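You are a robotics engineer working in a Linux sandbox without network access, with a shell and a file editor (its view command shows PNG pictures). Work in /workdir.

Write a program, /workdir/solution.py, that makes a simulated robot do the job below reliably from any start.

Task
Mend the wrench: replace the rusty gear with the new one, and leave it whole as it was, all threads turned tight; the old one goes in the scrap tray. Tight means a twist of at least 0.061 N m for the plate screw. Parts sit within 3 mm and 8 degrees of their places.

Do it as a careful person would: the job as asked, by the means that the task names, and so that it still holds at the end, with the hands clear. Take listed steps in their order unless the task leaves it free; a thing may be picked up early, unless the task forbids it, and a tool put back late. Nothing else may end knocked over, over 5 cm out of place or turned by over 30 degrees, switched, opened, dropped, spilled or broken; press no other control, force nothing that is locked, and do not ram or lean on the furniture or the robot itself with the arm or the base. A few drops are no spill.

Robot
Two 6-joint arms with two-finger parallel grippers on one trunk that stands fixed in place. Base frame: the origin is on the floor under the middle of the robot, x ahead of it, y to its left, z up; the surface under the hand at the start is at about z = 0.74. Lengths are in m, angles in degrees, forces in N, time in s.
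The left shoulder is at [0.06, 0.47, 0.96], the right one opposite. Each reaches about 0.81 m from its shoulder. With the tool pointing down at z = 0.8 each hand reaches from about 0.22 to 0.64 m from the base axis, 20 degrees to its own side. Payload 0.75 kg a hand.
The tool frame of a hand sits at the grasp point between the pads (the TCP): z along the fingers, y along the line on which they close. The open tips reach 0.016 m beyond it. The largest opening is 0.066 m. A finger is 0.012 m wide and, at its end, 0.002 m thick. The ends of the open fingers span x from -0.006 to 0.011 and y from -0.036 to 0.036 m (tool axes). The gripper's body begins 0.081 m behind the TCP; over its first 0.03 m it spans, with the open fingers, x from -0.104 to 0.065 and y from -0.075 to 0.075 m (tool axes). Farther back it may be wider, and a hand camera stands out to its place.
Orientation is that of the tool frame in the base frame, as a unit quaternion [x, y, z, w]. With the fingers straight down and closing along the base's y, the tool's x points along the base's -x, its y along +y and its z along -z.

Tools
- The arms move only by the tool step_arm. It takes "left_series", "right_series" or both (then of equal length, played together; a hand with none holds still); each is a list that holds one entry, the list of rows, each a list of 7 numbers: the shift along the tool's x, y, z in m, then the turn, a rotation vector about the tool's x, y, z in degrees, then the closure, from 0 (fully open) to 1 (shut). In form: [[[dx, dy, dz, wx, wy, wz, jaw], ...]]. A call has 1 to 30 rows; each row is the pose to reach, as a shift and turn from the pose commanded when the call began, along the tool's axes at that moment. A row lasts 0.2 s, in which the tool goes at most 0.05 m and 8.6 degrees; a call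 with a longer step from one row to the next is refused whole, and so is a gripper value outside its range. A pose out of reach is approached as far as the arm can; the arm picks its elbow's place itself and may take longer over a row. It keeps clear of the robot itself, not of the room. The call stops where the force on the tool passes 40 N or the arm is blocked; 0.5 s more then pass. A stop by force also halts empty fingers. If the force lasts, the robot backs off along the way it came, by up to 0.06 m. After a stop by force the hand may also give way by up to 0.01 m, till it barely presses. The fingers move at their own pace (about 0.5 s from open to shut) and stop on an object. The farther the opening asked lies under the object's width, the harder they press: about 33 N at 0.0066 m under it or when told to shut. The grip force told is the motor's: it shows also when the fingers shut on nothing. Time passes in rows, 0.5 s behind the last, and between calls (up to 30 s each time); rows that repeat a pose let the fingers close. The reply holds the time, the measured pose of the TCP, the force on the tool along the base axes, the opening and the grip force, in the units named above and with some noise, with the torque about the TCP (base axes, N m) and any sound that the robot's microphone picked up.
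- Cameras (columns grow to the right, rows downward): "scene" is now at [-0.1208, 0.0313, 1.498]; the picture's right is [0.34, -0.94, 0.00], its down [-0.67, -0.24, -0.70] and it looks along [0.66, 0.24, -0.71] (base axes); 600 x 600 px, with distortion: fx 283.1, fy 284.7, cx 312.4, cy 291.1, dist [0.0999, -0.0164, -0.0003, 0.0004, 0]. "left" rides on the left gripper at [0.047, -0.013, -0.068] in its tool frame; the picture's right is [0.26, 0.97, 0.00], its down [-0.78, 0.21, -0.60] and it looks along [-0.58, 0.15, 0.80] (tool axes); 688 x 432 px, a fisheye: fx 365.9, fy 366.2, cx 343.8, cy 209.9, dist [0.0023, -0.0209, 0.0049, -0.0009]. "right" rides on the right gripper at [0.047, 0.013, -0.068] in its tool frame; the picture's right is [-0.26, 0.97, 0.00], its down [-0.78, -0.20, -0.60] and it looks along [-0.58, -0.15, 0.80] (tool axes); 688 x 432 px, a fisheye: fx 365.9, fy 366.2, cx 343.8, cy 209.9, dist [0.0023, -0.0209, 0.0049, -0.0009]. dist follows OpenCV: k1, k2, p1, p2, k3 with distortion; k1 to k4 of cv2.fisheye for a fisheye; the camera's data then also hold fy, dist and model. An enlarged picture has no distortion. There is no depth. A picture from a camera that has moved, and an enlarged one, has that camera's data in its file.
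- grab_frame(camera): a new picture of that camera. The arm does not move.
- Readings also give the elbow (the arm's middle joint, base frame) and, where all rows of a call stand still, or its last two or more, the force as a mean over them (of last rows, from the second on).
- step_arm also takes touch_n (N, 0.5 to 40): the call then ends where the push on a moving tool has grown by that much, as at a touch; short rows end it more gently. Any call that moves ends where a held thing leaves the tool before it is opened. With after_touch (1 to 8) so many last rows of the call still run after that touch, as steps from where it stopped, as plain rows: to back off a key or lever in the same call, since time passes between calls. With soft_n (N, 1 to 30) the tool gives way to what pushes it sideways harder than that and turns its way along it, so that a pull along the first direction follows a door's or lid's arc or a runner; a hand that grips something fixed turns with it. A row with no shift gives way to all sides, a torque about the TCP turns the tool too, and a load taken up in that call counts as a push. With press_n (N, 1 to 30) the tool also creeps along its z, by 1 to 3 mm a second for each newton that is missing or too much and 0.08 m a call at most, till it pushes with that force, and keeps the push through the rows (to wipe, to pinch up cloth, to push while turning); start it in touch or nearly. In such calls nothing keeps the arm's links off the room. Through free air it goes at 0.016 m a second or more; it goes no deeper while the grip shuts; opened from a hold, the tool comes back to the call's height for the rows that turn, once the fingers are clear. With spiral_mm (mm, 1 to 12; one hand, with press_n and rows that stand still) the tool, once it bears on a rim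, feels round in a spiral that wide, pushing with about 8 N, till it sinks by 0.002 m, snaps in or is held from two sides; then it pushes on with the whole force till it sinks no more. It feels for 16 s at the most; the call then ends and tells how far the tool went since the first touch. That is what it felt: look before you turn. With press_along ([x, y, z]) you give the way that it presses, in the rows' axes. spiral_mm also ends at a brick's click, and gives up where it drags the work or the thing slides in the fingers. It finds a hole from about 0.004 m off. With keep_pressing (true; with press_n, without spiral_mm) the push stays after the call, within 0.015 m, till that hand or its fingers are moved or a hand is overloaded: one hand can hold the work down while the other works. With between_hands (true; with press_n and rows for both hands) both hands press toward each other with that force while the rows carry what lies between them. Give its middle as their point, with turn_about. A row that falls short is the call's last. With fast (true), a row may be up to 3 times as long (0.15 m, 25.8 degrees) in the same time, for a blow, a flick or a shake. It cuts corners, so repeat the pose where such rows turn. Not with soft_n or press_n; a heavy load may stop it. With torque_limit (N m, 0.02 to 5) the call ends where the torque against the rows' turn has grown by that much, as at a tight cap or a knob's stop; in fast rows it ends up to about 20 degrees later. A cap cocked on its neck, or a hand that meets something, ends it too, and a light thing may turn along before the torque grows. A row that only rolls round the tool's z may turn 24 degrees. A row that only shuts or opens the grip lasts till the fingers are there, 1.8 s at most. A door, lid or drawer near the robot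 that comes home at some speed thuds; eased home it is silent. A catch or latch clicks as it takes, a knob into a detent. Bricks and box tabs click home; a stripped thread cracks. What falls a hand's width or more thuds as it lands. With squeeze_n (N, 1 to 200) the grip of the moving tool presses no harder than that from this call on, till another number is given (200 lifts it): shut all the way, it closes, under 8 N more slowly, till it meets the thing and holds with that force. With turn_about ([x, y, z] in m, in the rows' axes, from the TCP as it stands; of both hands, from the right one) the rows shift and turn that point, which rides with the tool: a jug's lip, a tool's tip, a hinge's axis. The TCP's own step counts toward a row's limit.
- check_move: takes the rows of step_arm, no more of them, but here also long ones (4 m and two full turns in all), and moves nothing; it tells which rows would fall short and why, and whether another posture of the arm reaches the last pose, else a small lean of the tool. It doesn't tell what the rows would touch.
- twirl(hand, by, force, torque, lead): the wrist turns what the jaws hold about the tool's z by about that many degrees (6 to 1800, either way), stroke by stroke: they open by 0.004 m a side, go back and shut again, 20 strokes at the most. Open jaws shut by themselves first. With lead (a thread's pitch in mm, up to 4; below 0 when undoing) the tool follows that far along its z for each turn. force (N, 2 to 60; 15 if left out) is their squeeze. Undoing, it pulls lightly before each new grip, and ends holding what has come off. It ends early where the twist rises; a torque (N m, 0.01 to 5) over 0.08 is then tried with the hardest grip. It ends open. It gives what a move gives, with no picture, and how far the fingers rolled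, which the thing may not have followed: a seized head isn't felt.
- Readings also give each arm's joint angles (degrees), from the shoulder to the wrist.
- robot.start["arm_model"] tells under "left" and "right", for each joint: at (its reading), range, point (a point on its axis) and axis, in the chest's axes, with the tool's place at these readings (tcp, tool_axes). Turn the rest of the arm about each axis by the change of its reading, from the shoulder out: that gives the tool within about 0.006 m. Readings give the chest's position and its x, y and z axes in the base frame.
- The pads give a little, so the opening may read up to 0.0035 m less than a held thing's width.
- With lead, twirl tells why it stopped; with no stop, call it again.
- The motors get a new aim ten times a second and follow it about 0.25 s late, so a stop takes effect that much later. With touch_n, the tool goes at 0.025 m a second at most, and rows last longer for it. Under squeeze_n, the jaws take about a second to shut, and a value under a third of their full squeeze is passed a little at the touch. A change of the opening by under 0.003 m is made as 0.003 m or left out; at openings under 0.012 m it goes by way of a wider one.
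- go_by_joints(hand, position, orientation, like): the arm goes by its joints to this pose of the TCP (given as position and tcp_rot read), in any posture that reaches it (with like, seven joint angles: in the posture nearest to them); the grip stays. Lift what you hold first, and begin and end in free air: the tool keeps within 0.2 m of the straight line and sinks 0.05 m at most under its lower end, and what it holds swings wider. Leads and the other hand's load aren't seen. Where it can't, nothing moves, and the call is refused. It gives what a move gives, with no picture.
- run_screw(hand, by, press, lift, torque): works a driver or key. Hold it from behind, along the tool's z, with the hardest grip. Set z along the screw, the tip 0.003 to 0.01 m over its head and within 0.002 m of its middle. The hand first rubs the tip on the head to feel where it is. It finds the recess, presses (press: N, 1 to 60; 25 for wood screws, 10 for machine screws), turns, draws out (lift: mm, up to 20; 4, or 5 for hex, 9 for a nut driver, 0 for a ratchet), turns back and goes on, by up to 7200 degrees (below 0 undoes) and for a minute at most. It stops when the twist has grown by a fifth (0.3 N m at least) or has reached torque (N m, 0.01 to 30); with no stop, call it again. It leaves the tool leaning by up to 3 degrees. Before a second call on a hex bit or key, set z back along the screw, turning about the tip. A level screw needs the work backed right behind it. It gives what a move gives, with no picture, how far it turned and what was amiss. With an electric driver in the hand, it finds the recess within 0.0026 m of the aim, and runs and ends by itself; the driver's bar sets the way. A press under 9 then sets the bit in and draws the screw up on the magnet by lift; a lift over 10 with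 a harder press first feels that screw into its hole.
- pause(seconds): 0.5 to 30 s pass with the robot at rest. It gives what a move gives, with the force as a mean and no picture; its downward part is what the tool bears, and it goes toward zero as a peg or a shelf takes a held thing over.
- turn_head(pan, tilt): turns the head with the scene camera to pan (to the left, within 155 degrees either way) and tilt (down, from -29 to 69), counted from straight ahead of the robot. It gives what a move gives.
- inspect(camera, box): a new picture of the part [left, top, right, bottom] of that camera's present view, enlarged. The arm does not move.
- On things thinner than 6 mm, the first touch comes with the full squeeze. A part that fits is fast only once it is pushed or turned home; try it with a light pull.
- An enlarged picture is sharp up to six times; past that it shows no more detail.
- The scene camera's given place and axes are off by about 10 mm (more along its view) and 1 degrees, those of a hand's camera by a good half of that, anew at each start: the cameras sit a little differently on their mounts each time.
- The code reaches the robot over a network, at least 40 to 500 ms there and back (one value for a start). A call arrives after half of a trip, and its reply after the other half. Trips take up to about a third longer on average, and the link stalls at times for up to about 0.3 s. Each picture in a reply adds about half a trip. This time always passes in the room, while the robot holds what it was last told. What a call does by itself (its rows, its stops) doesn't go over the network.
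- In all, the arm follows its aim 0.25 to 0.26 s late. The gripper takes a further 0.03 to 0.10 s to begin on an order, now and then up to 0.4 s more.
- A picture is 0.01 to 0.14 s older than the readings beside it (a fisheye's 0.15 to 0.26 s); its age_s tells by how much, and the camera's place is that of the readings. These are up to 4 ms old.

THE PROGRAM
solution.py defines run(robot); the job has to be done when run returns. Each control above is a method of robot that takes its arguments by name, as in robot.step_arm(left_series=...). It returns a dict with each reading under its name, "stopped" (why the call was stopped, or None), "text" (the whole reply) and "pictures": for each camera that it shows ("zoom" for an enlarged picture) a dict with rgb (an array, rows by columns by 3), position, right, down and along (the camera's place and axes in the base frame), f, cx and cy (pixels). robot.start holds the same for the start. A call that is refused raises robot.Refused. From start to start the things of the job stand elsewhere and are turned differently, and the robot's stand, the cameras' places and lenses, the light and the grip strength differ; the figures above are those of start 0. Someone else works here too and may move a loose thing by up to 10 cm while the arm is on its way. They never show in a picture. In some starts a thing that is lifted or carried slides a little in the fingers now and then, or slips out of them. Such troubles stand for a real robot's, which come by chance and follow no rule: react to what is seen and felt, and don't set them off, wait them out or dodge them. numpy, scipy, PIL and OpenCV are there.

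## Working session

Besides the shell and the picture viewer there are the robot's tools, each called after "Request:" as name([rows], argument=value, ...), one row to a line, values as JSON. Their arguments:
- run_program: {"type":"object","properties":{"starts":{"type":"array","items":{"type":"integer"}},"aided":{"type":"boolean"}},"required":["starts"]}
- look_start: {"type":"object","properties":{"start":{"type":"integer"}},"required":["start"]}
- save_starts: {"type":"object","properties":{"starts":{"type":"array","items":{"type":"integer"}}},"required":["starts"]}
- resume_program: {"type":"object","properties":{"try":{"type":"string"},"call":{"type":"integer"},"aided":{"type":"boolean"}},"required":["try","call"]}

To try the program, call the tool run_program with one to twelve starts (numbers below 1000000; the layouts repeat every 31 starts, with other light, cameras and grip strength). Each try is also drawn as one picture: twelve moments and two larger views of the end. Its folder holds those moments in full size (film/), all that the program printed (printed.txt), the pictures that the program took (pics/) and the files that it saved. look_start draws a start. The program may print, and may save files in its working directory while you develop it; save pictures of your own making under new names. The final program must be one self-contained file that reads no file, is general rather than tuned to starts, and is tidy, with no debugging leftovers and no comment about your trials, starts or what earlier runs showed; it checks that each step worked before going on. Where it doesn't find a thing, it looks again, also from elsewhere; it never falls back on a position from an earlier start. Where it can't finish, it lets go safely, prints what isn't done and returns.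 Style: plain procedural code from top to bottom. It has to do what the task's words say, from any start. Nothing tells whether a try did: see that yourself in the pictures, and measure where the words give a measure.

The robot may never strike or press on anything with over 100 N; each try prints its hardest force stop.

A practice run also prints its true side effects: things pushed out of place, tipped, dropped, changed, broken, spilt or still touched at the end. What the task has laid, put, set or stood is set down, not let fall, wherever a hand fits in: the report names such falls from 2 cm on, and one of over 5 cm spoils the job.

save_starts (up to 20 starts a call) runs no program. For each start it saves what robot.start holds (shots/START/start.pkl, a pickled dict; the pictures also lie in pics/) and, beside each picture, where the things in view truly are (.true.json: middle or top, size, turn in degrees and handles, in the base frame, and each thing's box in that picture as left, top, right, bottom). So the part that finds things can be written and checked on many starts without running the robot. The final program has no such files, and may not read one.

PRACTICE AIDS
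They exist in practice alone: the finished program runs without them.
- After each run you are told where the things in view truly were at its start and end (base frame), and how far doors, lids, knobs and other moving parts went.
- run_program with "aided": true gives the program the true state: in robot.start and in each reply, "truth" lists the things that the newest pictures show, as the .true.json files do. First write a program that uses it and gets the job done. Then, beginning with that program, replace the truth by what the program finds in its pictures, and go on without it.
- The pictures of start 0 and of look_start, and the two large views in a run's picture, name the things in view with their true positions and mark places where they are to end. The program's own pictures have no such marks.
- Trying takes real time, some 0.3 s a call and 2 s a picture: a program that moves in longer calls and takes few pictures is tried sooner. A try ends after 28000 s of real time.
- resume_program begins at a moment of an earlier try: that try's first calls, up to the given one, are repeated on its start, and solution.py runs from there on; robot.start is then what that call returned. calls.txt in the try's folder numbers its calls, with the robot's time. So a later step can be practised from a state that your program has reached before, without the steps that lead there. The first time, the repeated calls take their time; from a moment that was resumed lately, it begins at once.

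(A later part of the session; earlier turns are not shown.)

View /workdir/pics/m.png

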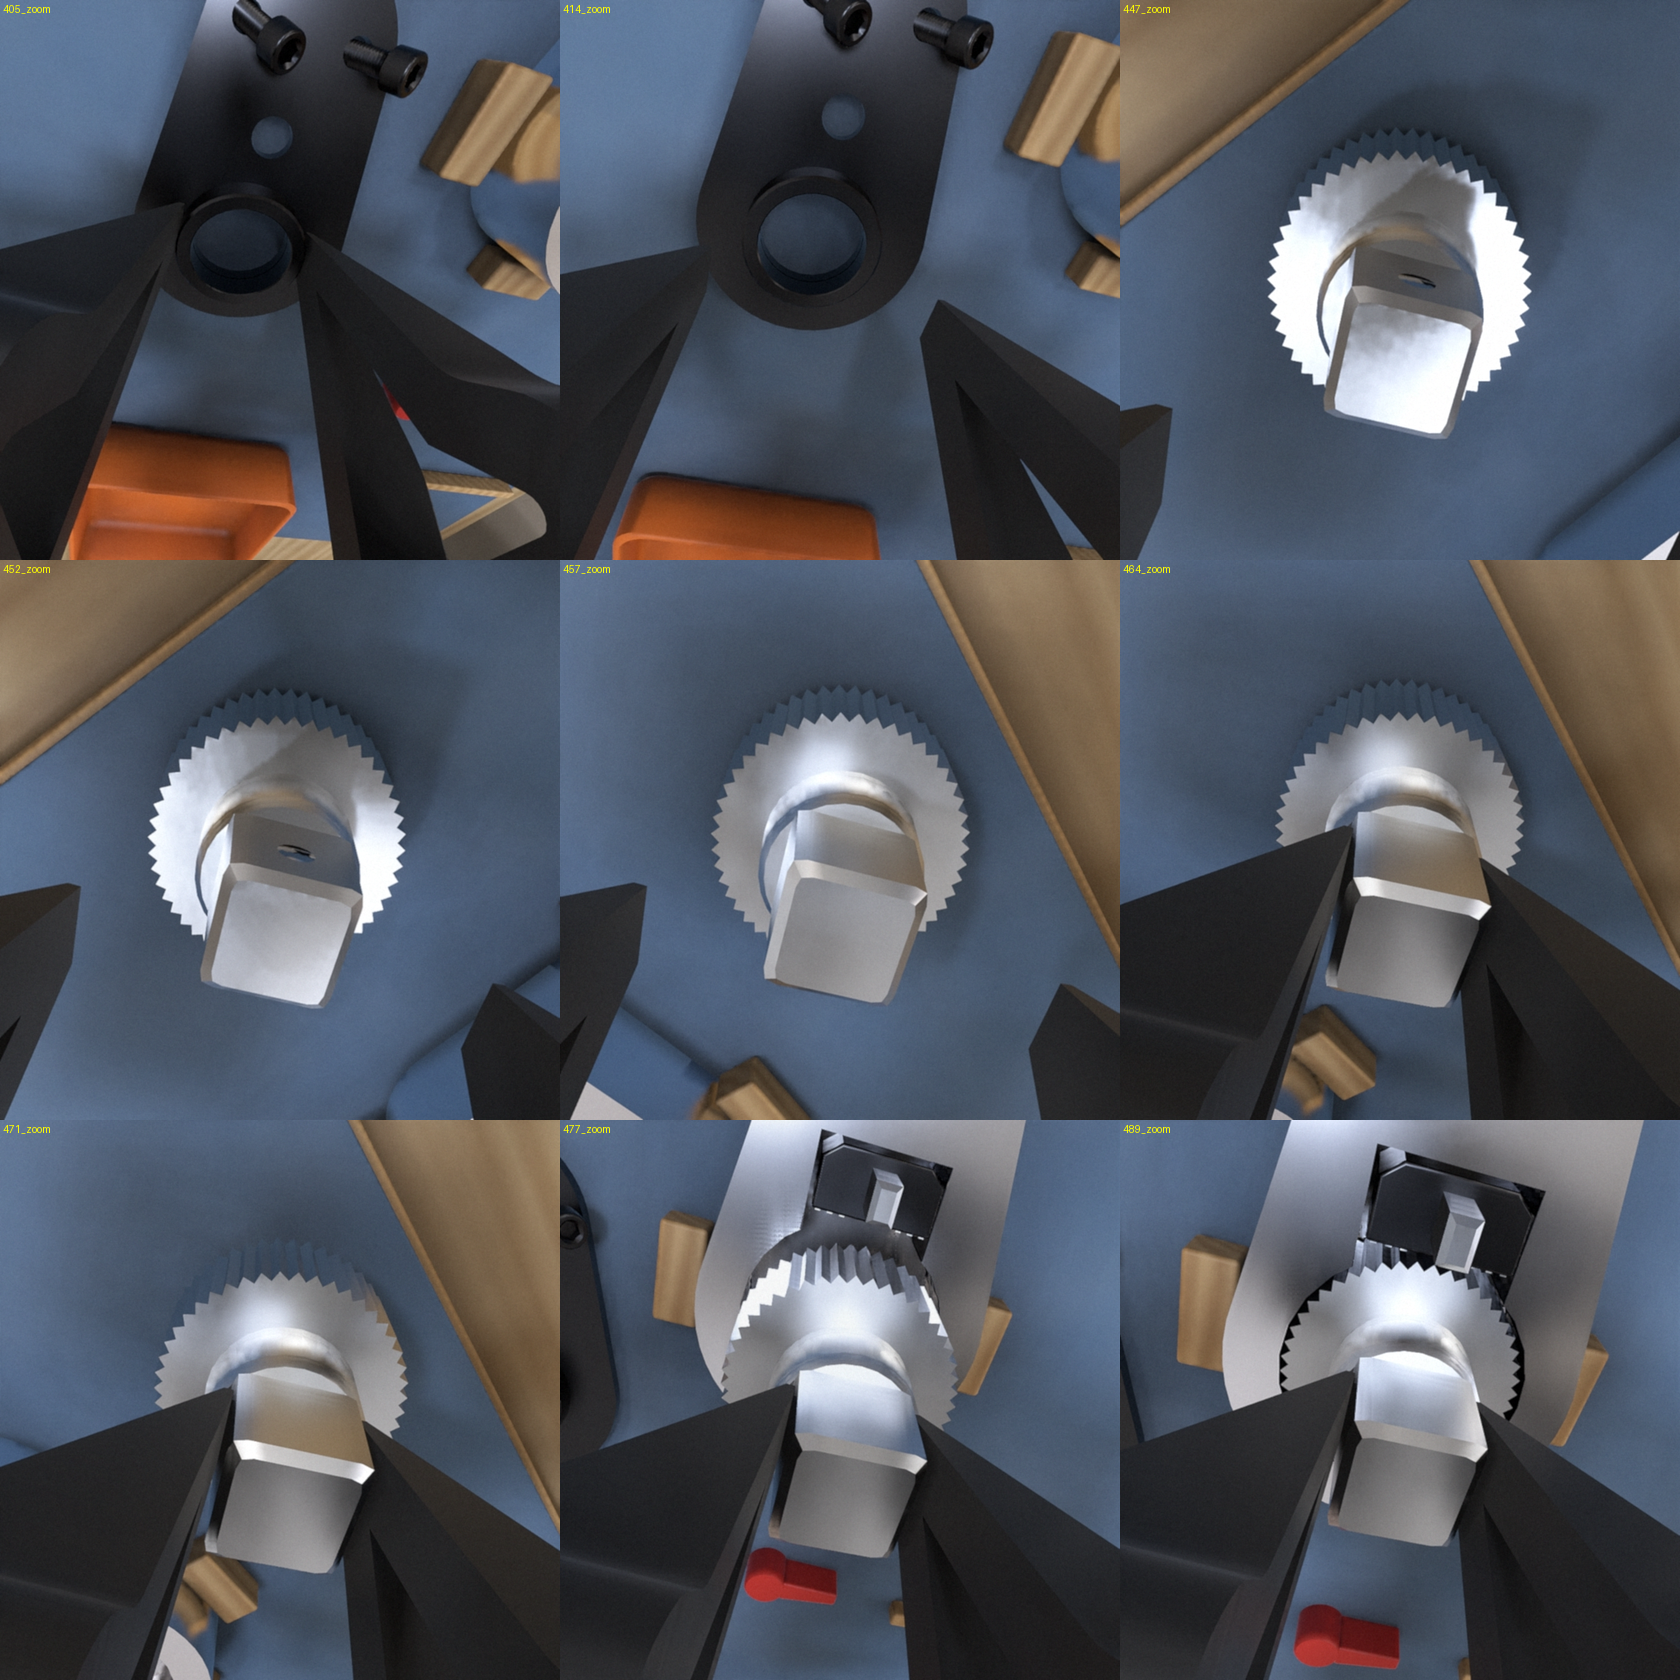

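```bash
cd /workdir && ls -la . src dev runs && wc -l src/* && cat src/a_math.py src/b_shape.py
```

```text
.:
total 92
drwxr-xr-x  8 agent agent  4096 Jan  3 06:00 .
drwxr-xr-x 22 root  root   4096 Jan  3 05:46 ..
drwxr-xr-x  2 agent agent  4096 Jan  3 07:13 dev
drwxr-xr-x  2 agent agent  4096 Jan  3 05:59 pics
drwxr-xr-x 19 agent agent  4096 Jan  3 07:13 runs
drwxr-xr-x 22 agent agent  4096 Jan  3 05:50 shots
-rw-r--r--  1 agent agent 59268 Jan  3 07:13 solution.py
drwxr-xr-x  2 agent agent  4096 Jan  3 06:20 src
drwxr-xr-x  3 agent agent  4096 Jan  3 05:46 start0

dev:
total 485616
drwxr-xr-x 2 agent agent      4096 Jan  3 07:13 .
drwxr-xr-x 8 agent agent      4096 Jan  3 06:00 ..
-rw-r--r-- 1 agent agent 171094937 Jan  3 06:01 V.pkl
-rw-r--r-- 1 agent agent 171114772 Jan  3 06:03 V2.pkl
-rw-r--r-- 1 agent agent 154895993 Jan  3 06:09 V3.pkl
-rw-r--r-- 1 agent agent      4576 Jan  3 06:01 ba.py
-rw-r--r-- 1 agent agent      1855 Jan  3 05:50 base.py
-rw-r--r-- 1 agent agent      4417 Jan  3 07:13 devkit.py
-rw-r--r-- 1 agent agent      1735 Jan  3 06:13 e1.py
-rw-r--r-- 1 agent agent      1883 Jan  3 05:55 geo.py
-rw-r--r-- 1 agent agent      1173 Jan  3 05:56 kin.py
-rw-r--r-- 1 agent agent       978 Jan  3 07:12 lib.py
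-rw-r--r-- 1 agent agent       474 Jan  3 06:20 mk.py
-rw-r--r-- 1 agent agent      3158 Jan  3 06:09 model0.py
-rw-r--r-- 1 agent agent       542 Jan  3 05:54 mont.py
-rw-r--r-- 1 agent agent       608 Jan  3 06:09 mounts.pkl
-rw-r--r-- 1 agent agent       759 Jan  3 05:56 projpart.py
-rw-r--r-- 1 agent agent       754 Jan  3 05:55 t1.py
-rw-r--r-- 1 agent agent       553 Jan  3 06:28 t10.py
-rw-r--r-- 1 agent agent       400 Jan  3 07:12 t11.py
-rw-r--r-- 1 agent agent       768 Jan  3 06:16 t2.py
-rw-r--r-- 1 agent agent      1255 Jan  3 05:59 t3.py
-rw-r--r-- 1 agent agent      1143 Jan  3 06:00 t4.py
-rw-r--r-- 1 agent agent       635 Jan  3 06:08 t5.py
-rw-r--r-- 1 agent agent      2086 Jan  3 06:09 t6.py
-rw-r--r-- 1 agent agent       934 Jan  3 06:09 t7.py
-rw-r--r-- 1 agent agent      2879 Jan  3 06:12 t8.py
-rw-r--r-- 1 agent agent      1407 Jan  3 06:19 t9.py
-rw-r--r-- 1 agent agent       562 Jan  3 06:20 x1.py
-rw-r--r-- 1 agent agent       655 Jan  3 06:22 x2.py
-rw-r--r-- 1 agent agent      1134 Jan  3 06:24 x3.py
-rw-r--r-- 1 agent agent       629 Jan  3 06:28 x4.py
-rw-r--r-- 1 agent agent       900 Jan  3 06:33 x5.py
-rw-r--r-- 1 agent agent       629 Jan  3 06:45 x6.py
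-rw-r--r-- 1 agent agent      1700 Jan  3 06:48 x7.py
-rw-r--r-- 1 agent agent      1713 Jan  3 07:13 x8.py

runs:
total 76
drwxr-xr-x 19 agent agent 4096 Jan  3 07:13 .
drwxr-xr-x  8 agent agent 4096 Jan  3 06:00 ..
drwxr-xr-x  4 agent agent 4096 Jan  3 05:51 003_start0
drwxr-xr-x  4 agent agent 4096 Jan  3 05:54 004_start0
drwxr-xr-x  4 agent agent 4096 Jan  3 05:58 005_start0
drwxr-xr-x  4 agent agent 4096 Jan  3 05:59 005_start1
drwxr-xr-x  4 agent agent 4096 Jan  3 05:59 005_start3
drwxr-xr-x  4 agent agent 4096 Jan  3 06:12 006_start0
drwxr-xr-x  4 agent agent 4096 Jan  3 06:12 006_start1
drwxr-xr-x  4 agent agent 4096 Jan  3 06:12 006_start3
drwxr-xr-x  4 agent agent 4096 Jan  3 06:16 007_start0
drwxr-xr-x  4 agent agent 4096 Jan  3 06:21 008_start3
drwxr-xr-x  4 agent agent 4096 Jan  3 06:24 009_start3
drwxr-xr-x  4 agent agent 4096 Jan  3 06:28 010_start3
drwxr-xr-x  4 agent agent 4096 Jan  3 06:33 011_start3
drwxr-xr-x  4 agent agent 4096 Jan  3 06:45 012_start3
drwxr-xr-x  4 agent agent 4096 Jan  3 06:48 013_start3
drwxr-xr-x  4 agent agent 4096 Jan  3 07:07 014_start3
drwxr-xr-x  4 agent agent 4096 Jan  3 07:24 015_start3

src:
total 64
drwxr-xr-x 2 agent agent 4096 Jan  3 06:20 .
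drwxr-xr-x 8 agent agent 4096 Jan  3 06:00 ..
-rw-r--r-- 1 agent agent 2800 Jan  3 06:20 a_math.py
-rw-r--r-- 1 agent agent 4860 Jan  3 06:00 b_shape.py
-rw-r--r-- 1 agent agent 9351 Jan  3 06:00 c_fit.py
-rw-r--r-- 1 agent agent 1642 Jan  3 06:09 d_kin.py
-rw-r--r-- 1 agent agent 2914 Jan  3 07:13 e_things.py
-rw-r--r-- 1 agent agent 9106 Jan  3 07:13 f_arm.py
-rw-r--r-- 1 agent agent 4822 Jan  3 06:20 g_eye.py
-rw-r--r-- 1 agent agent 1489 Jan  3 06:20 h_job.py
   93 src/a_math.py
  100 src/b_shape.py
  169 src/c_fit.py
   39 src/d_kin.py
   50 src/e_things.py
  217 src/f_arm.py
  104 src/g_eye.py
   31 src/h_job.py
  803 total
from types import SimpleNamespace

import cv2
import numpy as np
from scipy.ndimage import gaussian_filter1d, maximum_filter1d
from scipy.spatial import ConvexHull
from scipy.spatial.transform import Rotation

MM = 0.001
DEG = np.pi / 180
UP = np.array([0.0, 0.0, 1.0])


# ---------------------------------------------------------------- poses

def turn(vector):
    return Rotation.from_rotvec(vector).as_matrix()


def turn_vector(matrix):
    return Rotation.from_matrix(matrix[:3, :3]).as_rotvec()


def frame(place=(0, 0, 0), axes=None):
    pose = np.eye(4)
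    pose[:3, 3] = place
    if axes is not None:
        pose[:3, :3] = axes
    return pose


def yawed(degrees):
    return frame(axes=turn(UP * degrees * DEG))


def inverse(pose):
    return frame(-pose[:3, :3].T @ pose[:3, 3], pose[:3, :3].T)


def carry(pose, points):
    return np.asarray(points, float) @ pose[:3, :3].T + pose[:3, 3]


def nudged(pose, step):
    """The pose shifted, and turned about its own origin, along its parent's axes."""
    return frame(pose[:3, 3] + step[:3], turn(step[3:]) @ pose[:3, :3])


def gap(goal, pose):
    """The step that nudges pose onto goal."""
    return np.r_[goal[:3, 3] - pose[:3, 3], turn_vector(goal[:3, :3] @ pose[:3, :3].T)]


def unit(vectors):
    return vectors / (np.linalg.norm(vectors, axis=-1, keepdims=True) + 1e-12)


def squared_up(axes):
    u, _, v = np.linalg.svd(axes)
    return u @ v


def spread(shift_mm, turn_deg):
    """A pose covariance from standard deviations, one number or three for each half."""
    return np.diag(np.r_[np.ones(3) * shift_mm * MM, np.ones(3) * turn_deg * DEG] ** 2)


# ---------------------------------------------------------------- cameras

def told_camera(picture):
    axes = np.array([picture["right"], picture["down"], picture["along"]]).T
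    return frame(picture["position"], squared_up(axes))


def project(picture, points):
    """Pixels of points given in the camera's own axes."""
    x, y, z = np.moveaxis(np.asarray(points, float), -1, 0)
    k = picture.get("dist")
    if picture.get("model") == "fisheye":
        r = np.hypot(x, y) + 1e-12
        angle = np.arctan2(r, z)
        scale = angle * np.polyval([k[3], k[2], k[1], k[0], 1], np.minimum(angle, 1.3) ** 2) / r
        x, y = x * scale, y * scale
    else:
        x, y = x / np.maximum(z, 1e-4), y / np.maximum(z, 1e-4)
        if k is not None:
            r2 = np.minimum(x * x + y * y, 3.0)
            scale = np.polyval([k[4], k[1], k[0], 1], r2)
            x, y = (x * scale + 2 * k[2] * x * y + k[3] * (r2 + 2 * x * x),
                    y * scale + 2 * k[3] * x * y + k[2] * (r2 + 2 * y * y))
    return np.stack([picture["f"] * x + picture["cx"] - 0.5,
                     picture.get("fy", picture["f"]) * y + picture["cy"] - 0.5], -1)


# ---------------------------------------------------------------- shapes
# A shape is a list of pieces. A piece has edge samples (point, tangent, the normals of the two
# faces that meet there, fillet, look as an outline, look as a crease) and may hide what is behind it.

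NONE, WOOD, MAT, RED, DARK, LIGHT, ANY, RUST, STEEL = range(9)


def disc(radius, centre=(0, 0), count=48):
    angle = (np.arange(count) + 0.5) * 2 * np.pi / count
    return np.array(centre) + radius * np.stack([np.cos(angle), np.sin(angle)], 1)


def oblong(x0, x1, y0, y1):
    return np.array([[x0, y0], [x1, y0], [x1, y1], [x0, y1]])


def pear(big, small, length):
    """The outline round a circle at the origin and a smaller one that lies length along -y."""
    lean = np.arcsin((big - small) / length)
    upper = np.linspace(-lean, np.pi + lean, 40)
    lower = np.linspace(np.pi + lean, 2 * np.pi - lean, 30)
    return np.vstack([big * np.stack([np.cos(upper), np.sin(upper)], 1),
                      small * np.stack([np.cos(lower), np.sin(lower)], 1) - [0, length]])


def edge(a, b, first, second, outline, crease=NONE, fillet=0.0, pitch=1.5 * MM):
    a, b = np.asarray(a, float), np.asarray(b, float)
    count = int(np.linalg.norm(b - a) / pitch + 0.437) or 1
    points = a + (np.arange(count)[:, None] + 0.5) / count * (b - a)
    rest = np.r_[unit(b - a), first, second, fillet, outline, crease]
    return np.hstack([points, np.tile(rest, (count, 1))])


def piece(edges=(), corners=None):
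    return {"edges": np.vstack([np.zeros((0, 15)), *edges]),
            "corners": corners,
            "planes": None if corners is None else np.unique(ConvexHull(corners).equations.round(7), axis=0)}


def prism(outline, z0, z1, top=NONE, side=NONE, foot=NONE, crease=NONE, fillet=0.0, pitch=1.5 * MM):
    """An upright convex prism; top, side, foot and crease tell how those edges look."""
    along = unit(np.roll(outline, -1, 0) - outline)
    normal = np.stack([along[:, 1], -along[:, 0], 0 * along[:, 0]], 1)
    before = np.roll(normal, 1, 0)
    core = outline - fillet * ((normal + before) / (1 + np.sum(normal * before, 1))[:, None])[:, :2]
    low, high = z0 + fillet, z1 - fillet
    edges = []
    for a, b, n, m in zip(core, np.roll(core, -1, 0), normal, before):
        edges.append(edge([*a, high], [*b, high], UP, n, top, crease, fillet, pitch))
        edges.append(edge([*a, low], [*b, low], -UP, n, foot, NONE, fillet, pitch))
        edges.append(edge([*a, low], [*a, high], m, n, side, NONE, fillet, pitch))
    edges = [e for e in edges if e[0, 13] or e[0, 14]]
    return piece(edges, np.array([[*p, z] for p in outline for z in (z0, z1)]))


def line_on_top(outline, z, look, pitch=1.5 * MM, closed=True):
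    """A level line, such as a hole's rim; look tells how its inside differs from its outside."""
    edges = []
    for a, b in list(zip(outline, np.roll(outline, -1, 0)))[:None if closed else -1]:
        out = unit(np.array([b[1] - a[1], a[0] - b[0], 0]))
        edges.append(edge([*a, z], [*b, z], UP, unit(UP + 0.01 * out), NONE, look, 0.0, pitch))
    return piece(edges)


def facing_edges(shape, pose, eye):
    """The edge samples of a shape that face the eye: points, tangents, outward directions, looks."""
    table = np.vstack([p["edges"] for p in shape])
    points, tangent, first, second = (table[:, i:i + 3] for i in (0, 3, 6, 9))
    sight = unit(carry(inverse(pose), eye) - points)
    a, b = np.sum(sight * first, 1), np.sum(sight * second, 1)
    outline = (a > 0) != (b > 0)
    look = np.where(outline, table[:, 13], np.where(a > 0, table[:, 14], NONE)).astype(int)
    out = unit(np.cross(tangent, sight))
    out *= np.sign(np.sum(out * np.where(outline[:, None], first + second, second - first), 1))[:, None]
    points = points + table[:, 12:13] * np.where(outline[:, None], out, unit(first + second))
    return carry(pose, points), tangent @ pose[:3, :3].T, out @ pose[:3, :3].T, look


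def hidden(points, eye, shape, pose):
    """Which points lie behind the shape, seen from the eye."""
    back = inverse(pose)
    points, eye = carry(back, points), carry(back, eye)
    ray = eye - points
    sight = unit(ray)
    result = np.zeros(len(points), bool)
    for part in shape:
        if part["planes"] is None:
            continue
        middle = part["corners"].mean(0)
        reach = np.linalg.norm(part["corners"] - middle, axis=1).max()
        near = np.flatnonzero(np.linalg.norm(np.cross(middle - points, sight), axis=1) < reach)
        height = points[near] @ part["planes"][:, :3].T + part["planes"][:, 3]
        rate = ray[near] @ part["planes"][:, :3].T + 1e-15
        crossing = -height / rate
        enter = np.where(rate < 0, crossing, 0).max(1, initial=0)
        leave = np.where(rate > 0, crossing, 1).min(1, initial=1)
        result[near] |= enter < leave
    return result
```

```bash
cd /workdir && cat src/c_fit.py src/d_kin.py
```

```text
# ---------------------------------------------------------------- fitting shapes to pictures

def edge_strength(strip, look):
    """How much each place along the strips (inside to outside) looks like the wanted edge, 0 to 1."""
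    slope = gaussian_filter1d(strip, 1.0, axis=1, order=1, mode="nearest")
    padded = np.pad(strip, ((0, 0), (3, 3), (0, 0)), mode="edge")
    inner, outer = padded[:, :-6] + 4, padded[:, 6:] + 4
    level = np.maximum(inner.mean(2), outer.mean(2)) + 12
    red, green, blue = np.moveaxis(slope, 2, 0)
    light = slope.mean(2)
    warm_in, warm_out = (np.log(c[..., 0] / c[..., 2]) for c in (inner, outer))
    red_in, red_out = (np.log(c[..., 0] / c[..., 1]) for c in (inner, outer))
    size = np.linalg.norm(slope, axis=2) / np.sqrt(3)
    choices = {WOOD: (0.6 * (blue - red), (warm_in > 0.05) & (warm_out < 0.05)),
               MAT: (0.6 * (red - blue), (warm_in < -0.1) & (warm_out > warm_in + 0.2)),
               RED: (0.6 * (green - red), (red_in > 0.55) & (inner[..., 0] > 35)),
               RUST: (0.7 * (blue - red), (warm_in > 0.25) & (warm_out < warm_in - 0.2)),
               STEEL: (-light, (warm_in > warm_out + 0.08) & (warm_out < -0.05)),
               DARK: (light, True), LIGHT: (-light, True), ANY: (size, True)}
    response = np.zeros(size.shape)
    strength = np.zeros(size.shape)
    for kind, (value, fits) in choices.items():
        rows = look == kind
        response[rows] = value[rows]
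        contrast = np.maximum(value * fits / level, 0)[rows]
        strength[rows] = contrast ** 2 / (contrast ** 2 + 0.06 ** 2)
    return response, strength


def edge_candidates(image, pixels, normals, look, reach):
    """For each sample, the offsets (px) and strengths of the likeliest edges along its normal."""
    steps = np.arange(-reach - 2, reach + 3)
    across = normals[:, ::-1] * [1, -1]
    strip = 0
    for aside in (-2, -1, 0, 1, 2):
        at = (pixels + aside * across)[:, None] + steps[:, None] * normals[:, None]
        strip = strip + cv2.remap(image, at.astype(np.float32), None, cv2.INTER_LINEAR,
                                  borderMode=cv2.BORDER_REPLICATE) / 5
    response, strength = edge_strength(strip, look)
    strength[(response < maximum_filter1d(response, 3, axis=1)) | (strength < 0.08)] = 0
    strength[:, :2] = strength[:, -2:] = 0
    best = np.clip(np.argsort(-strength, 1)[:, :4], 1, len(steps) - 2)
    left, mid, right = (np.take_along_axis(response, best + i, 1) for i in (-1, 0, 1))
    fine = np.clip(0.5 * (right - left) / np.maximum(2 * mid - left - right, 1e-6), -0.5, 0.5)
    return steps[best] + fine, np.take_along_axis(strength, best, 1)


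def samples_in_view(picture, camera, shape, pose, blockers):
    """The edge samples that the picture should show, with their pixels, normals and pixel gradients."""
    eye = camera[:3, 3]
    points, tangent, out, look = facing_edges(shape, pose, eye)
    back = inverse(camera)
    pixels = project(picture, carry(back, points))
    size = np.array(picture["rgb"].shape[1::-1])
    index = np.flatnonzero((look != NONE) & np.all((pixels > 4) & (pixels < size - 5), 1)
                           & (carry(back, points)[:, 2] > 0.01))
    margin = np.linalg.norm(points[index] - eye, axis=1)[:, None] * 3 / picture["f"] * out[index]
    lifted = points[index] + 1.5 * MM * unit(eye - points[index])
    covered = np.zeros(len(index), bool)
    for other, other_pose in blockers:
        covered |= hidden(lifted + margin, eye, other, other_pose)
        if other is not shape:
            covered |= hidden(lifted - margin, eye, other, other_pose)
    index = index[~covered]
    points, pixels = points[index], pixels[index]
    slopes = np.stack([project(picture, carry(back, points + 1e-5 * axis)) - pixels for axis in np.eye(3)], 2) / 1e-5
    normals = unit(np.einsum("nij,nj->ni", slopes, tangent[index]))[:, ::-1] * [1, -1]
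    normals *= np.sign(np.einsum("ni,nij,nj->n", normals, slopes, out[index]))[:, None]
    cell = np.c_[pixels // 4, np.round(normals)].astype(int)
    keep = np.sort(np.unique(cell, axis=0, return_index=True)[1])
    return {"index": index[keep], "points": points[keep], "pixels": pixels[keep], "normals": normals[keep],
            "look": look[index][keep], "gradient": np.einsum("ni,nij->nj", normals, slopes)[keep]}


def settle(rows, offsets, strengths, step, widths):
    """Soft matching of samples to edges, from wide to narrow; step is in units of the prior."""
    for width in widths:
        miss = offsets - (rows @ step)[:, None]
        weight = strengths * np.exp(-0.5 * (miss / width) ** 2)
        weight /= weight.sum(1, keepdims=True) + 0.25
        noise = max(2.0, width) ** 2
        normal = rows.T @ (rows * weight.sum(1)[:, None]) / noise + np.eye(len(step))
        step = np.linalg.solve(normal, rows.T @ (weight * offsets).sum(1) / noise)
    miss = offsets - (rows @ step)[:, None]
    match = (strengths * np.exp(-0.5 * (miss / widths[-1]) ** 2)).max(1)
    return step, normal, match


def best_step(rows, offsets, strengths, step, doubt):
    """The step that puts most samples on edges, tried from several draws of the prior."""
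    widths = np.geomspace(max(doubt / 2, 1.5), 1.0, 9)
    starts = [step]
    if doubt > 3:
        draws = np.random.default_rng(0).normal(size=(1500, len(step)))
        some = slice(None, None, len(rows) // 250 + 1)
        miss = offsets[some] - (draws @ rows[some].T)[:, :, None]
        score = (strengths[some] / (1 + (miss / (doubt / 4)) ** 2)).max(2).sum(1)
        starts += list(draws[np.argsort(-score)[:8]])
    results = [settle(rows, offsets, strengths, s, widths if i == 0 else widths[2:]) for i, s in enumerate(starts)]
    return max(results, key=lambda r: r[2].sum() - r[0] @ r[0])


def root_of(covariance):
    values, vectors = np.linalg.eigh(covariance)
    keep = values > 1e-12
    return vectors[:, keep] * np.sqrt(values[keep])


def fit(pictures, camera, camera_doubt, things):
    """Fit one camera pose, and the poses of the things, to pictures taken from that pose.

    A thing has a shape, a pose and a doubt (covariance); one that rides has them in the camera's axes.
    Returns the camera's pose and doubt, and for each thing its pose, doubt, and samples shown and matched.
    """
    images = [p["rgb"].astype(np.float32) for p in pictures]
    roots = {"camera": root_of(camera_doubt), **{n: root_of(t["doubt"]) for n, t in things.items()}}
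    ends = np.cumsum([r.shape[1] for r in roots.values()])
    slots = {n: slice(e - r.shape[1], e) for (n, r), e in zip(roots.items(), ends)}
    step, normal = np.zeros(ends[-1]), np.eye(ends[-1])
    owners, match = np.array([]), np.array([])
    doubt = None
    for _ in range(6):
        eye = nudged(camera, roots["camera"] @ step[slots["camera"]])
        poses = {n: nudged(t["pose"], roots[n] @ step[slots[n]]) for n, t in things.items()}
        poses = {n: eye @ p if things[n].get("rides") else p for n, p in poses.items()}
        blockers = [(t["shape"], poses[n]) for n, t in things.items()]
        batches = []
        for picture, image in zip(pictures, images):
            for name, thing in things.items():
                seen = samples_in_view(picture, eye, thing["shape"], poses[name], blockers)
                if not len(seen["points"]):
                    continue
                g = seen["gradient"]
                rows = np.zeros((len(g), len(step)))
                axes = eye[:3, :3] if thing.get("rides") else np.eye(3)
                lever = np.cross(seen["points"] - poses[name][:3, 3], g)
                rows[:, slots[name]] = np.hstack([g @ axes, lever @ axes]) @ roots[name]
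                if not thing.get("rides"):
                    rows[:, slots["camera"]] = -np.hstack([g, np.cross(seen["points"] - eye[:3, 3], g)]) @ roots["camera"]
                batches.append((name, image, seen, rows))
        if not batches:
            break
        rows = np.vstack([b[3] for b in batches])
        owners = np.concatenate([[b[0]] * len(b[3]) for b in batches])
        first = doubt is None
        if first:
            doubt = max(np.median(np.linalg.norm(b[3], axis=1)) for b in batches)
        found = []
        for _, image, seen, block in batches:
            reach = 2.5 * (np.median(np.linalg.norm(block, axis=1)) if first else doubt)
            found.append(edge_candidates(image, seen["pixels"], seen["normals"], seen["look"], int(np.clip(reach, 5, 90))))
        offsets = np.vstack([f[0] for f in found]) + (rows @ step)[:, None]
        before = step
        step, normal, match = best_step(rows, offsets, np.vstack([f[1] for f in found]), step, doubt)
        moved = np.abs(rows @ (step - before)).max()
        if moved < 1 and doubt <= 3:
            break
        doubt = min(doubt / 2, max(moved / 3, 2))
    covariance = np.linalg.inv(normal)
    result = {}
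    for name, root in roots.items():
        own = match[owners == name] if len(owners) else match
        result[name] = {"pose": nudged(camera if name == "camera" else things[name]["pose"], root @ step[slots[name]]),
                        "doubt": root @ covariance[slots[name], slots[name]] @ root.T,
                        "surprise": float(np.linalg.norm(step[slots[name]])),
                        "shown": len(own), "matched": int(np.sum(own > 0.2))}
    return result


# ---------------------------------------------------------------- arm kinematics

JOINTS = [0, 1, 3, 4, 5, 6]


def arm_of(start, hand):
    model = start["arm_model"][hand]
    chest = frame(start["chest position"], squared_up(np.array(start["chest axes"]).T))
    return {"at": np.array(model["at"])[JOINTS] * DEG,
            "range": np.array(model["range"])[JOINTS] * DEG,
            "point": carry(chest, np.array(model["point"])[JOINTS]),
            "axis": unit(np.array(model["axis"])[JOINTS]) @ chest[:3, :3].T,
            "tool": chest @ frame(model["tcp"], squared_up(np.array(model["tool_axes"]).T))}


def forward(arm, angles):
    """The tool's pose at these joint angles, and its Jacobian."""
    pose, axes, points = np.eye(4), [], []
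    spins = turn(arm["axis"] * (angles - arm["at"])[:, None])
    for axis, point, spin in zip(arm["axis"], arm["point"], spins):
        axes.append(pose[:3, :3] @ axis)
        points.append(carry(pose, point))
        pose = pose @ frame(point - spin @ point, spin)
    pose = pose @ arm["tool"]
    return pose, np.hstack([np.cross(axes, pose[:3, 3] - np.array(points)), axes]).T


def angles_for(arm, goal, angles):
    """The joint angles nearest to the given ones that put the tool at, or near, the goal."""
    for _ in range(50):
        pose, jacobian = forward(arm, angles)
        error = gap(goal, pose)
        if np.abs(error).max() < 1e-6:
            break
        change = np.linalg.solve(jacobian.T @ jacobian + 1e-7 * np.eye(6), jacobian.T @ error)
        angles = np.clip(angles + change * min(1, 0.25 / np.abs(change).max()), *arm["range"].T)
    return angles
```

```bash
cd /workdir && cat src/e_things.py src/f_arm.py
```

```text
# ---------------------------------------------------------------- the things of the job
# The board's frame has its origin on the mat under the gear's axis; the wrench's handle lies along -y.

MAT_EDGE = oblong(-123, 193, -428.5, 288) * MM
STEM = np.array([0, -29.25, 0]) * MM
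SCREWS = np.array([[-12, -50, 0], [12, -50, 0]]) * MM
BODY_TOP, PLATE_TOP = 28 * MM, 32 * MM


def block(x0, x1, y0, y1, height):
    return prism(oblong(x0, x1, y0, y1) * MM, 0, height * MM, WOOD, WOOD, WOOD, fillet=0.9 * MM)


def finger(side):
    tip = np.array([[-1.46, -0.06, 16], [8.57, -0.06, 16], [8.57, 1.64, 16], [-1.46, 1.64, 16]])
    root = tip + 40 * np.array([[-0.354, 0.099, -1], [0.115, 0.099, -1], [0.197, 0.446, -1], [-0.354, 0.446, -1]])
    heel = np.array([[-32, 0, -62], [22, 0, -62], [22, 45, -62], [-32, 45, -62], [18, 26, -30]])
    tip, root, heel = (c * [MM, side * MM, MM] for c in (tip, root, heel))
    normal = unit(np.cross(np.roll(tip, -1, 0) - tip, root - tip))
    normal *= np.sign(np.sum(normal * (tip - tip.mean(0)), 1))[:, None]
    edges = [edge(tip[i], tip[(i + 1) % 4], UP, normal[i], DARK, pitch=0.5 * MM) for i in range(4)]
    edges += [edge(tip[i], root[i], normal[i - 1], normal[i], DARK, pitch=MM) for i in range(4)]
    return [piece(edges, np.vstack([tip, root])), piece([], np.vstack([root, heel]))]


FINGERS = {side: finger(side) for side in (-1, 1)}
BOARD = [line_on_top(MAT_EDGE, 0, MAT, pitch=8 * MM),
         block(32.65, 43.6, -8, 16, 11), block(-43.6, -32.65, -8, 16, 11), block(-10, 10, 32.7, 42.7, 11),
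         block(14.8, 25.5, -247.4, -223.4, 11), block(-25.5, -14.8, -247.4, -223.4, 11),
         block(-10, 10, -282, -272, 11), block(83, 107, -270, -205, 9),
         block(-110, -50, 107, 113, 8), block(-110, -50, 167, 173, 8)]
BODY = [prism(pear(32, 23, 45.1) * MM, 0, BODY_TOP, top=ANY, crease=ANY),
        prism(oblong(-14, 14, -270, -66) * MM, 0, BODY_TOP),
        line_on_top(np.array([[-12.95, -24], [-12.95, -35.9], [12.95, -35.9], [12.95, -24]]) * MM, BODY_TOP, DARK, closed=False)]
PAWL = [prism(oblong(-2.35, 2.35, -3.6, 3.6) * MM, BODY_TOP, 41 * MM, top=LIGHT, crease=LIGHT, pitch=0.6 * MM)]
PLATE = [prism(pear(30, 21, 45.1) * MM, 0, 4 * MM, top=ANY, foot=ANY), prism(disc(17.5 * MM), 4 * MM, 12 * MM)]
LEVER = [prism(disc(7 * MM), 0.3 * MM, 13 * MM, RED, RED, fillet=0.5 * MM, pitch=MM),
         prism(np.array([[-2.4, -24.9], [2.4, -24.9], [3.95, -5], [-3.95, -5]]) * MM, 0.3 * MM, 13 * MM, RED, RED,
               fillet=0.5 * MM, pitch=MM)]
SCREW = [prism(disc(4.25 * MM, count=24), 0, 5 * MM)]


def gear(look):
    return [prism(oblong(-9.5, 9.5, -9.5, 9.5) * MM, 34 * MM, 54.8 * MM, look, look, fillet=1.5 * MM),
            prism(disc(13.15 * MM), 21.5 * MM, 34 * MM), prism(disc(21 * MM), 0, 21.5 * MM, look)]


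SHAPES = {"board": BOARD, "body": BODY, "pawl": PAWL, "plate": PLATE, "lever": LEVER, "rusty": gear(RUST), "gear": gear(ANY)}


# ---------------------------------------------------------------- the robot and its errors
# cell.errors holds the left arm's joint offsets and sag, its camera's mount and the board's pose.

cell = SimpleNamespace()
OFFSET, SAG, MOUNT, PLACE = (slice(i, i + 6) for i in (0, 6, 12, 18))
ERROR_SIZES = np.r_[np.array([2, 2, 2, 2.5, 2, 2.5, 0.01, 1, 1, 1, 1, 0.01]) * DEG,
                    np.full(3, 6 * MM), np.full(3, 0.7 * DEG), np.full(3, 15 * MM), np.array([0.1, 0.1, 1.5]) * DEG]
LAG_RISING = np.array([0.37, 0.2, 0.85, 0.5, -0.1, 0.45]) * DEG
LAG_FALLING = np.array([-0.37, -1.6, -0.35, 0.0, -0.85, -0.45]) * DEG
WRIST_LAG = np.array([[-0.5, -1.0, -0.3], [1.0, 0.1, 0.3]]) * DEG
LAG_PER_NEWTON = np.array([0, 0.1, 0.075, 0, 0, 0]) * DEG
JOINT_EASE = np.array([0.15, 20, 0.4, 20, 20, 20]) * DEG
DOWN = frame(axes=np.diag([-1.0, 1.0, -1.0]))


class Unfinished(Exception):
    """A step that did not work."""


def order(control, **arguments):
    cell.reading = getattr(cell.robot, control)(**arguments)
    return cell.reading


def read_pose(hand="left"):
    return frame(cell.reading[hand + "_position"], Rotation.from_quat(cell.reading[hand + "_tcp_rot"]).as_matrix())


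def read_angles(hand="left"):
    """The joint readings, their rounding mended with the reading of the tool's pose."""
    angles = np.array(cell.reading[hand + "_joint angles"])[JOINTS] * DEG
    pose, jacobian = forward(cell.arms[hand], angles)
    weighted = jacobian.T * np.repeat([100, 1], 3)
    return angles + np.linalg.solve(weighted @ jacobian + np.eye(6), weighted @ gap(read_pose(hand), pose))


def opening():
    return cell.reading["left_width"]


def board_pose():
    return nudged(cell.board, cell.errors[PLACE])


def mount_pose():
    return nudged(cell.mount, cell.errors[MOUNT])


def weight_levers(angles):
    pose, jacobian = forward(cell.arms["left"], angles)
    return jacobian[2] + np.cross(jacobian[3:].T, pose[:3, :3] @ [-0.01, 0, -0.12])[:, 2]


def true_angles(angles):
    return angles + cell.errors[OFFSET] + cell.errors[SAG] * weight_levers(angles)


def tool_pose(angles=None):
    """Where the left tool truly is, in the board's frame."""
    angles = read_angles() if angles is None else angles
    return inverse(board_pose()) @ forward(cell.arms["left"], true_angles(angles))[0]


def angles_at(goal, near):
    """The joint readings that put the left tool at this pose in the board's frame."""
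    angles = angles_for(cell.arms["left"], board_pose() @ goal, near)
    return 2 * angles - true_angles(angles)


def moved_over(lever):
    """Turns a step of a rigid body at one point into its step at the point that lies lever from there."""
    matrix = np.eye(6)
    matrix[:3, 3:] = np.cross(lever, np.eye(3))
    return matrix


def camera_model(angles):
    """The hand camera's pose in the board's frame (in the tool's, without angles) and its slopes by the errors."""
    slopes = np.zeros((6, len(ERROR_SIZES)))
    if angles is None:
        slopes[:, MOUNT] = np.eye(6)
        return mount_pose(), slopes
    tool, jacobian = forward(cell.arms["left"], true_angles(angles))
    camera, board = tool @ mount_pose(), board_pose()
    slopes[:, OFFSET] = moved_over(camera[:3, 3] - tool[:3, 3]) @ jacobian
    slopes[:, SAG] = slopes[:, OFFSET] * weight_levers(angles)
    slopes[:, MOUNT] = np.kron(np.eye(2), tool[:3, :3])
    slopes[:, PLACE] = -moved_over(camera[:3, 3] - board[:3, 3])
    return inverse(board) @ camera, np.kron(np.eye(2), board[:3, :3].T) @ slopes


def calibrate(angles, camera):
    """Add a sighting of the hand camera's pose, and fit the errors to all sightings so far."""
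    weight = np.linalg.inv(camera["doubt"] + (spread(0.05, 0.02) if angles is None else spread(0.15, 0.05)))
    cell.sightings.append((angles, camera["pose"], weight))
    for round_ in range(4):
        normal = np.diag(ERROR_SIZES ** -2.0)
        pull = -normal @ cell.errors
        for angles, pose, weight in cell.sightings:
            expected, slopes = camera_model(angles)
            miss = gap(pose, expected)
            trust = 1 / (1 + miss @ weight @ miss / 25) if round_ else 1
            normal += trust * slopes.T @ weight @ slopes
            pull += trust * slopes.T @ weight @ miss
        cell.error_doubt = np.linalg.inv(normal)
        cell.errors = cell.errors + cell.error_doubt @ pull


# ---------------------------------------------------------------- moving

def send(hand, poses, width=None, hold=0, **options):
    """Command these poses of the base frame, one for each row; returns why the arm stopped, or None."""
    if width is not None:
        cell.jaw[hand] = float(np.clip(1 - width / 0.066, 0, 1))
    path, last = [], cell.command[hand]
    for pose in list(poses) + [poses[-1]] * hold:
        step = gap(pose, last)
        count = int(max(np.linalg.norm(step[:3]) / 0.045, np.linalg.norm(step[3:]) / (8.3 * DEG))) + 1
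        path += [nudged(last, step * (i + 1) / count) for i in range(count)]
        last = pose
    for first in range(0, len(path), 30):
        rows = [inverse(cell.command[hand]) @ pose for pose in path[first:first + 30]]
        rows = [[*map(float, np.r_[row[:3, 3], turn_vector(row) / DEG]), cell.jaw[hand]] for row in rows]
        if order("step_arm", **{hand + "_series": [rows]}, **options)["stopped"]:
            cell.command[hand] = read_pose(hand)
            break
        cell.command[hand] = path[first:first + 30][-1]
    return cell.reading["stopped"]


def set_jaws(width, hold=0, **options):
    return send("left", [cell.command["left"]], width, hold, **options)


def roll(degrees, width, pace=23.5, hold=0, **options):
    """Set the jaws, then roll the left wrist; a positive roll tightens a screw."""
    cell.jaw["left"] = 1 - width / 0.066
    turns = np.r_[np.linspace(0, degrees, int(abs(degrees) / pace) + 2), [degrees] * hold]
    order("step_arm", left_series=[[[0, 0, 0, 0, 0, float(t), cell.jaw["left"]] for t in turns]], **options)
    cell.command["left"] = read_pose() if cell.reading["stopped"] else cell.command["left"] @ yawed(degrees)


def glide(goal, pace=0.03, width=None, hold=0, **options):
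    """Move the left tool straight to a pose in the board's frame, allowing for the joints' friction."""
    angles = read_angles()
    lag = angles_for(cell.arms["left"], cell.command["left"], angles) - angles
    start = tool_pose(angles)
    step = gap(goal, start)
    count = int(max(np.linalg.norm(step[:3]) / pace, np.linalg.norm(step[3:]) / (7 * DEG))) + 1
    poses = []
    for i in range(count):
        before, angles = angles, angles_at(nudged(start, step * (i + 1) / count), angles)
        share = np.clip(np.abs(angles - before) / (0.3 * DEG), 0, 1)
        lag += share * np.where(angles > before, np.maximum(LAG_RISING - lag, 0), np.minimum(LAG_FALLING - lag, 0))
        poses.append(forward(cell.arms["left"], angles + lag)[0])
    return send("left", poses, width, hold, **options)


def shift(step, hold=0, **options):
    """Nudge the left tool's command by a step along the board's axes."""
    step = np.kron(np.eye(2), board_pose()[:3, :3]) @ step
    return send("left", [nudged(cell.command["left"], step)], None, hold, **options)


def steer(goal, rise, force=0.0):
    """One small step: the tool rises (or sinks) by so much, presses down harder by force, and makes for the goal's axis.

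    The wrist does most of the sideways work and the shoulder the height, since the big joints stick.
    """
    arm, angles = cell.arms["left"], read_angles()
    lag = angles_for(arm, cell.command["left"], angles) - angles
    step = gap(goal, tool_pose(angles))
    step[2] = rise
    jacobian = np.kron(np.eye(2), board_pose()[:3, :3].T) @ forward(arm, true_angles(angles))[1]
    weighted = jacobian.T @ np.linalg.inv(spread(0.1, 0.5))
    change = np.linalg.solve(weighted @ jacobian + np.diag(JOINT_EASE ** -2.0), weighted @ step)
    cell.wrist_lag = np.clip(0.7 * cell.wrist_lag + 0.3 * lag[3:], *WRIST_LAG)
    lag[3:] = cell.wrist_lag
    if rise:
        lag[1] = min(lag[1], -1.3 * DEG) if rise > 0 else max(lag[1], -0.3 * DEG)
    send("left", [forward(arm, angles + change + lag + force * LAG_PER_NEWTON)[0]], hold=2)


def push():
    """The upward force that the left hand reads, the joints' friction included."""
    return cell.reading.get("left_mean force", cell.reading["left_contact_force"])[2]


def lower(goal, force=6.0, pace=3 * MM):
    for _ in range(40):
        left = tool_pose()[2, 3] - goal[2, 3]
        if left < 0.5 * MM or push() > force:
            break
        steer(goal, -np.clip(left / 2, min(left, pace), 4 * pace))
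        state("lower")


def lift(goal, pace=5 * MM):
    for _ in range(40):
        if tool_pose()[2, 3] > goal[2, 3] or push() < -35:
            break
        steer(goal, pace)
        state("lift")


def travel(goal, width=None):
    here = tool_pose()
    height = 0.125
    for pose in (here, goal):
        glide(nudged(pose, np.r_[0, 0, max(height - pose[2, 3], 0), 0, 0, 0]))
    glide(goal, width=width)


def upright(place, yaw):
    return frame(place) @ yawed(yaw) @ DOWN
```

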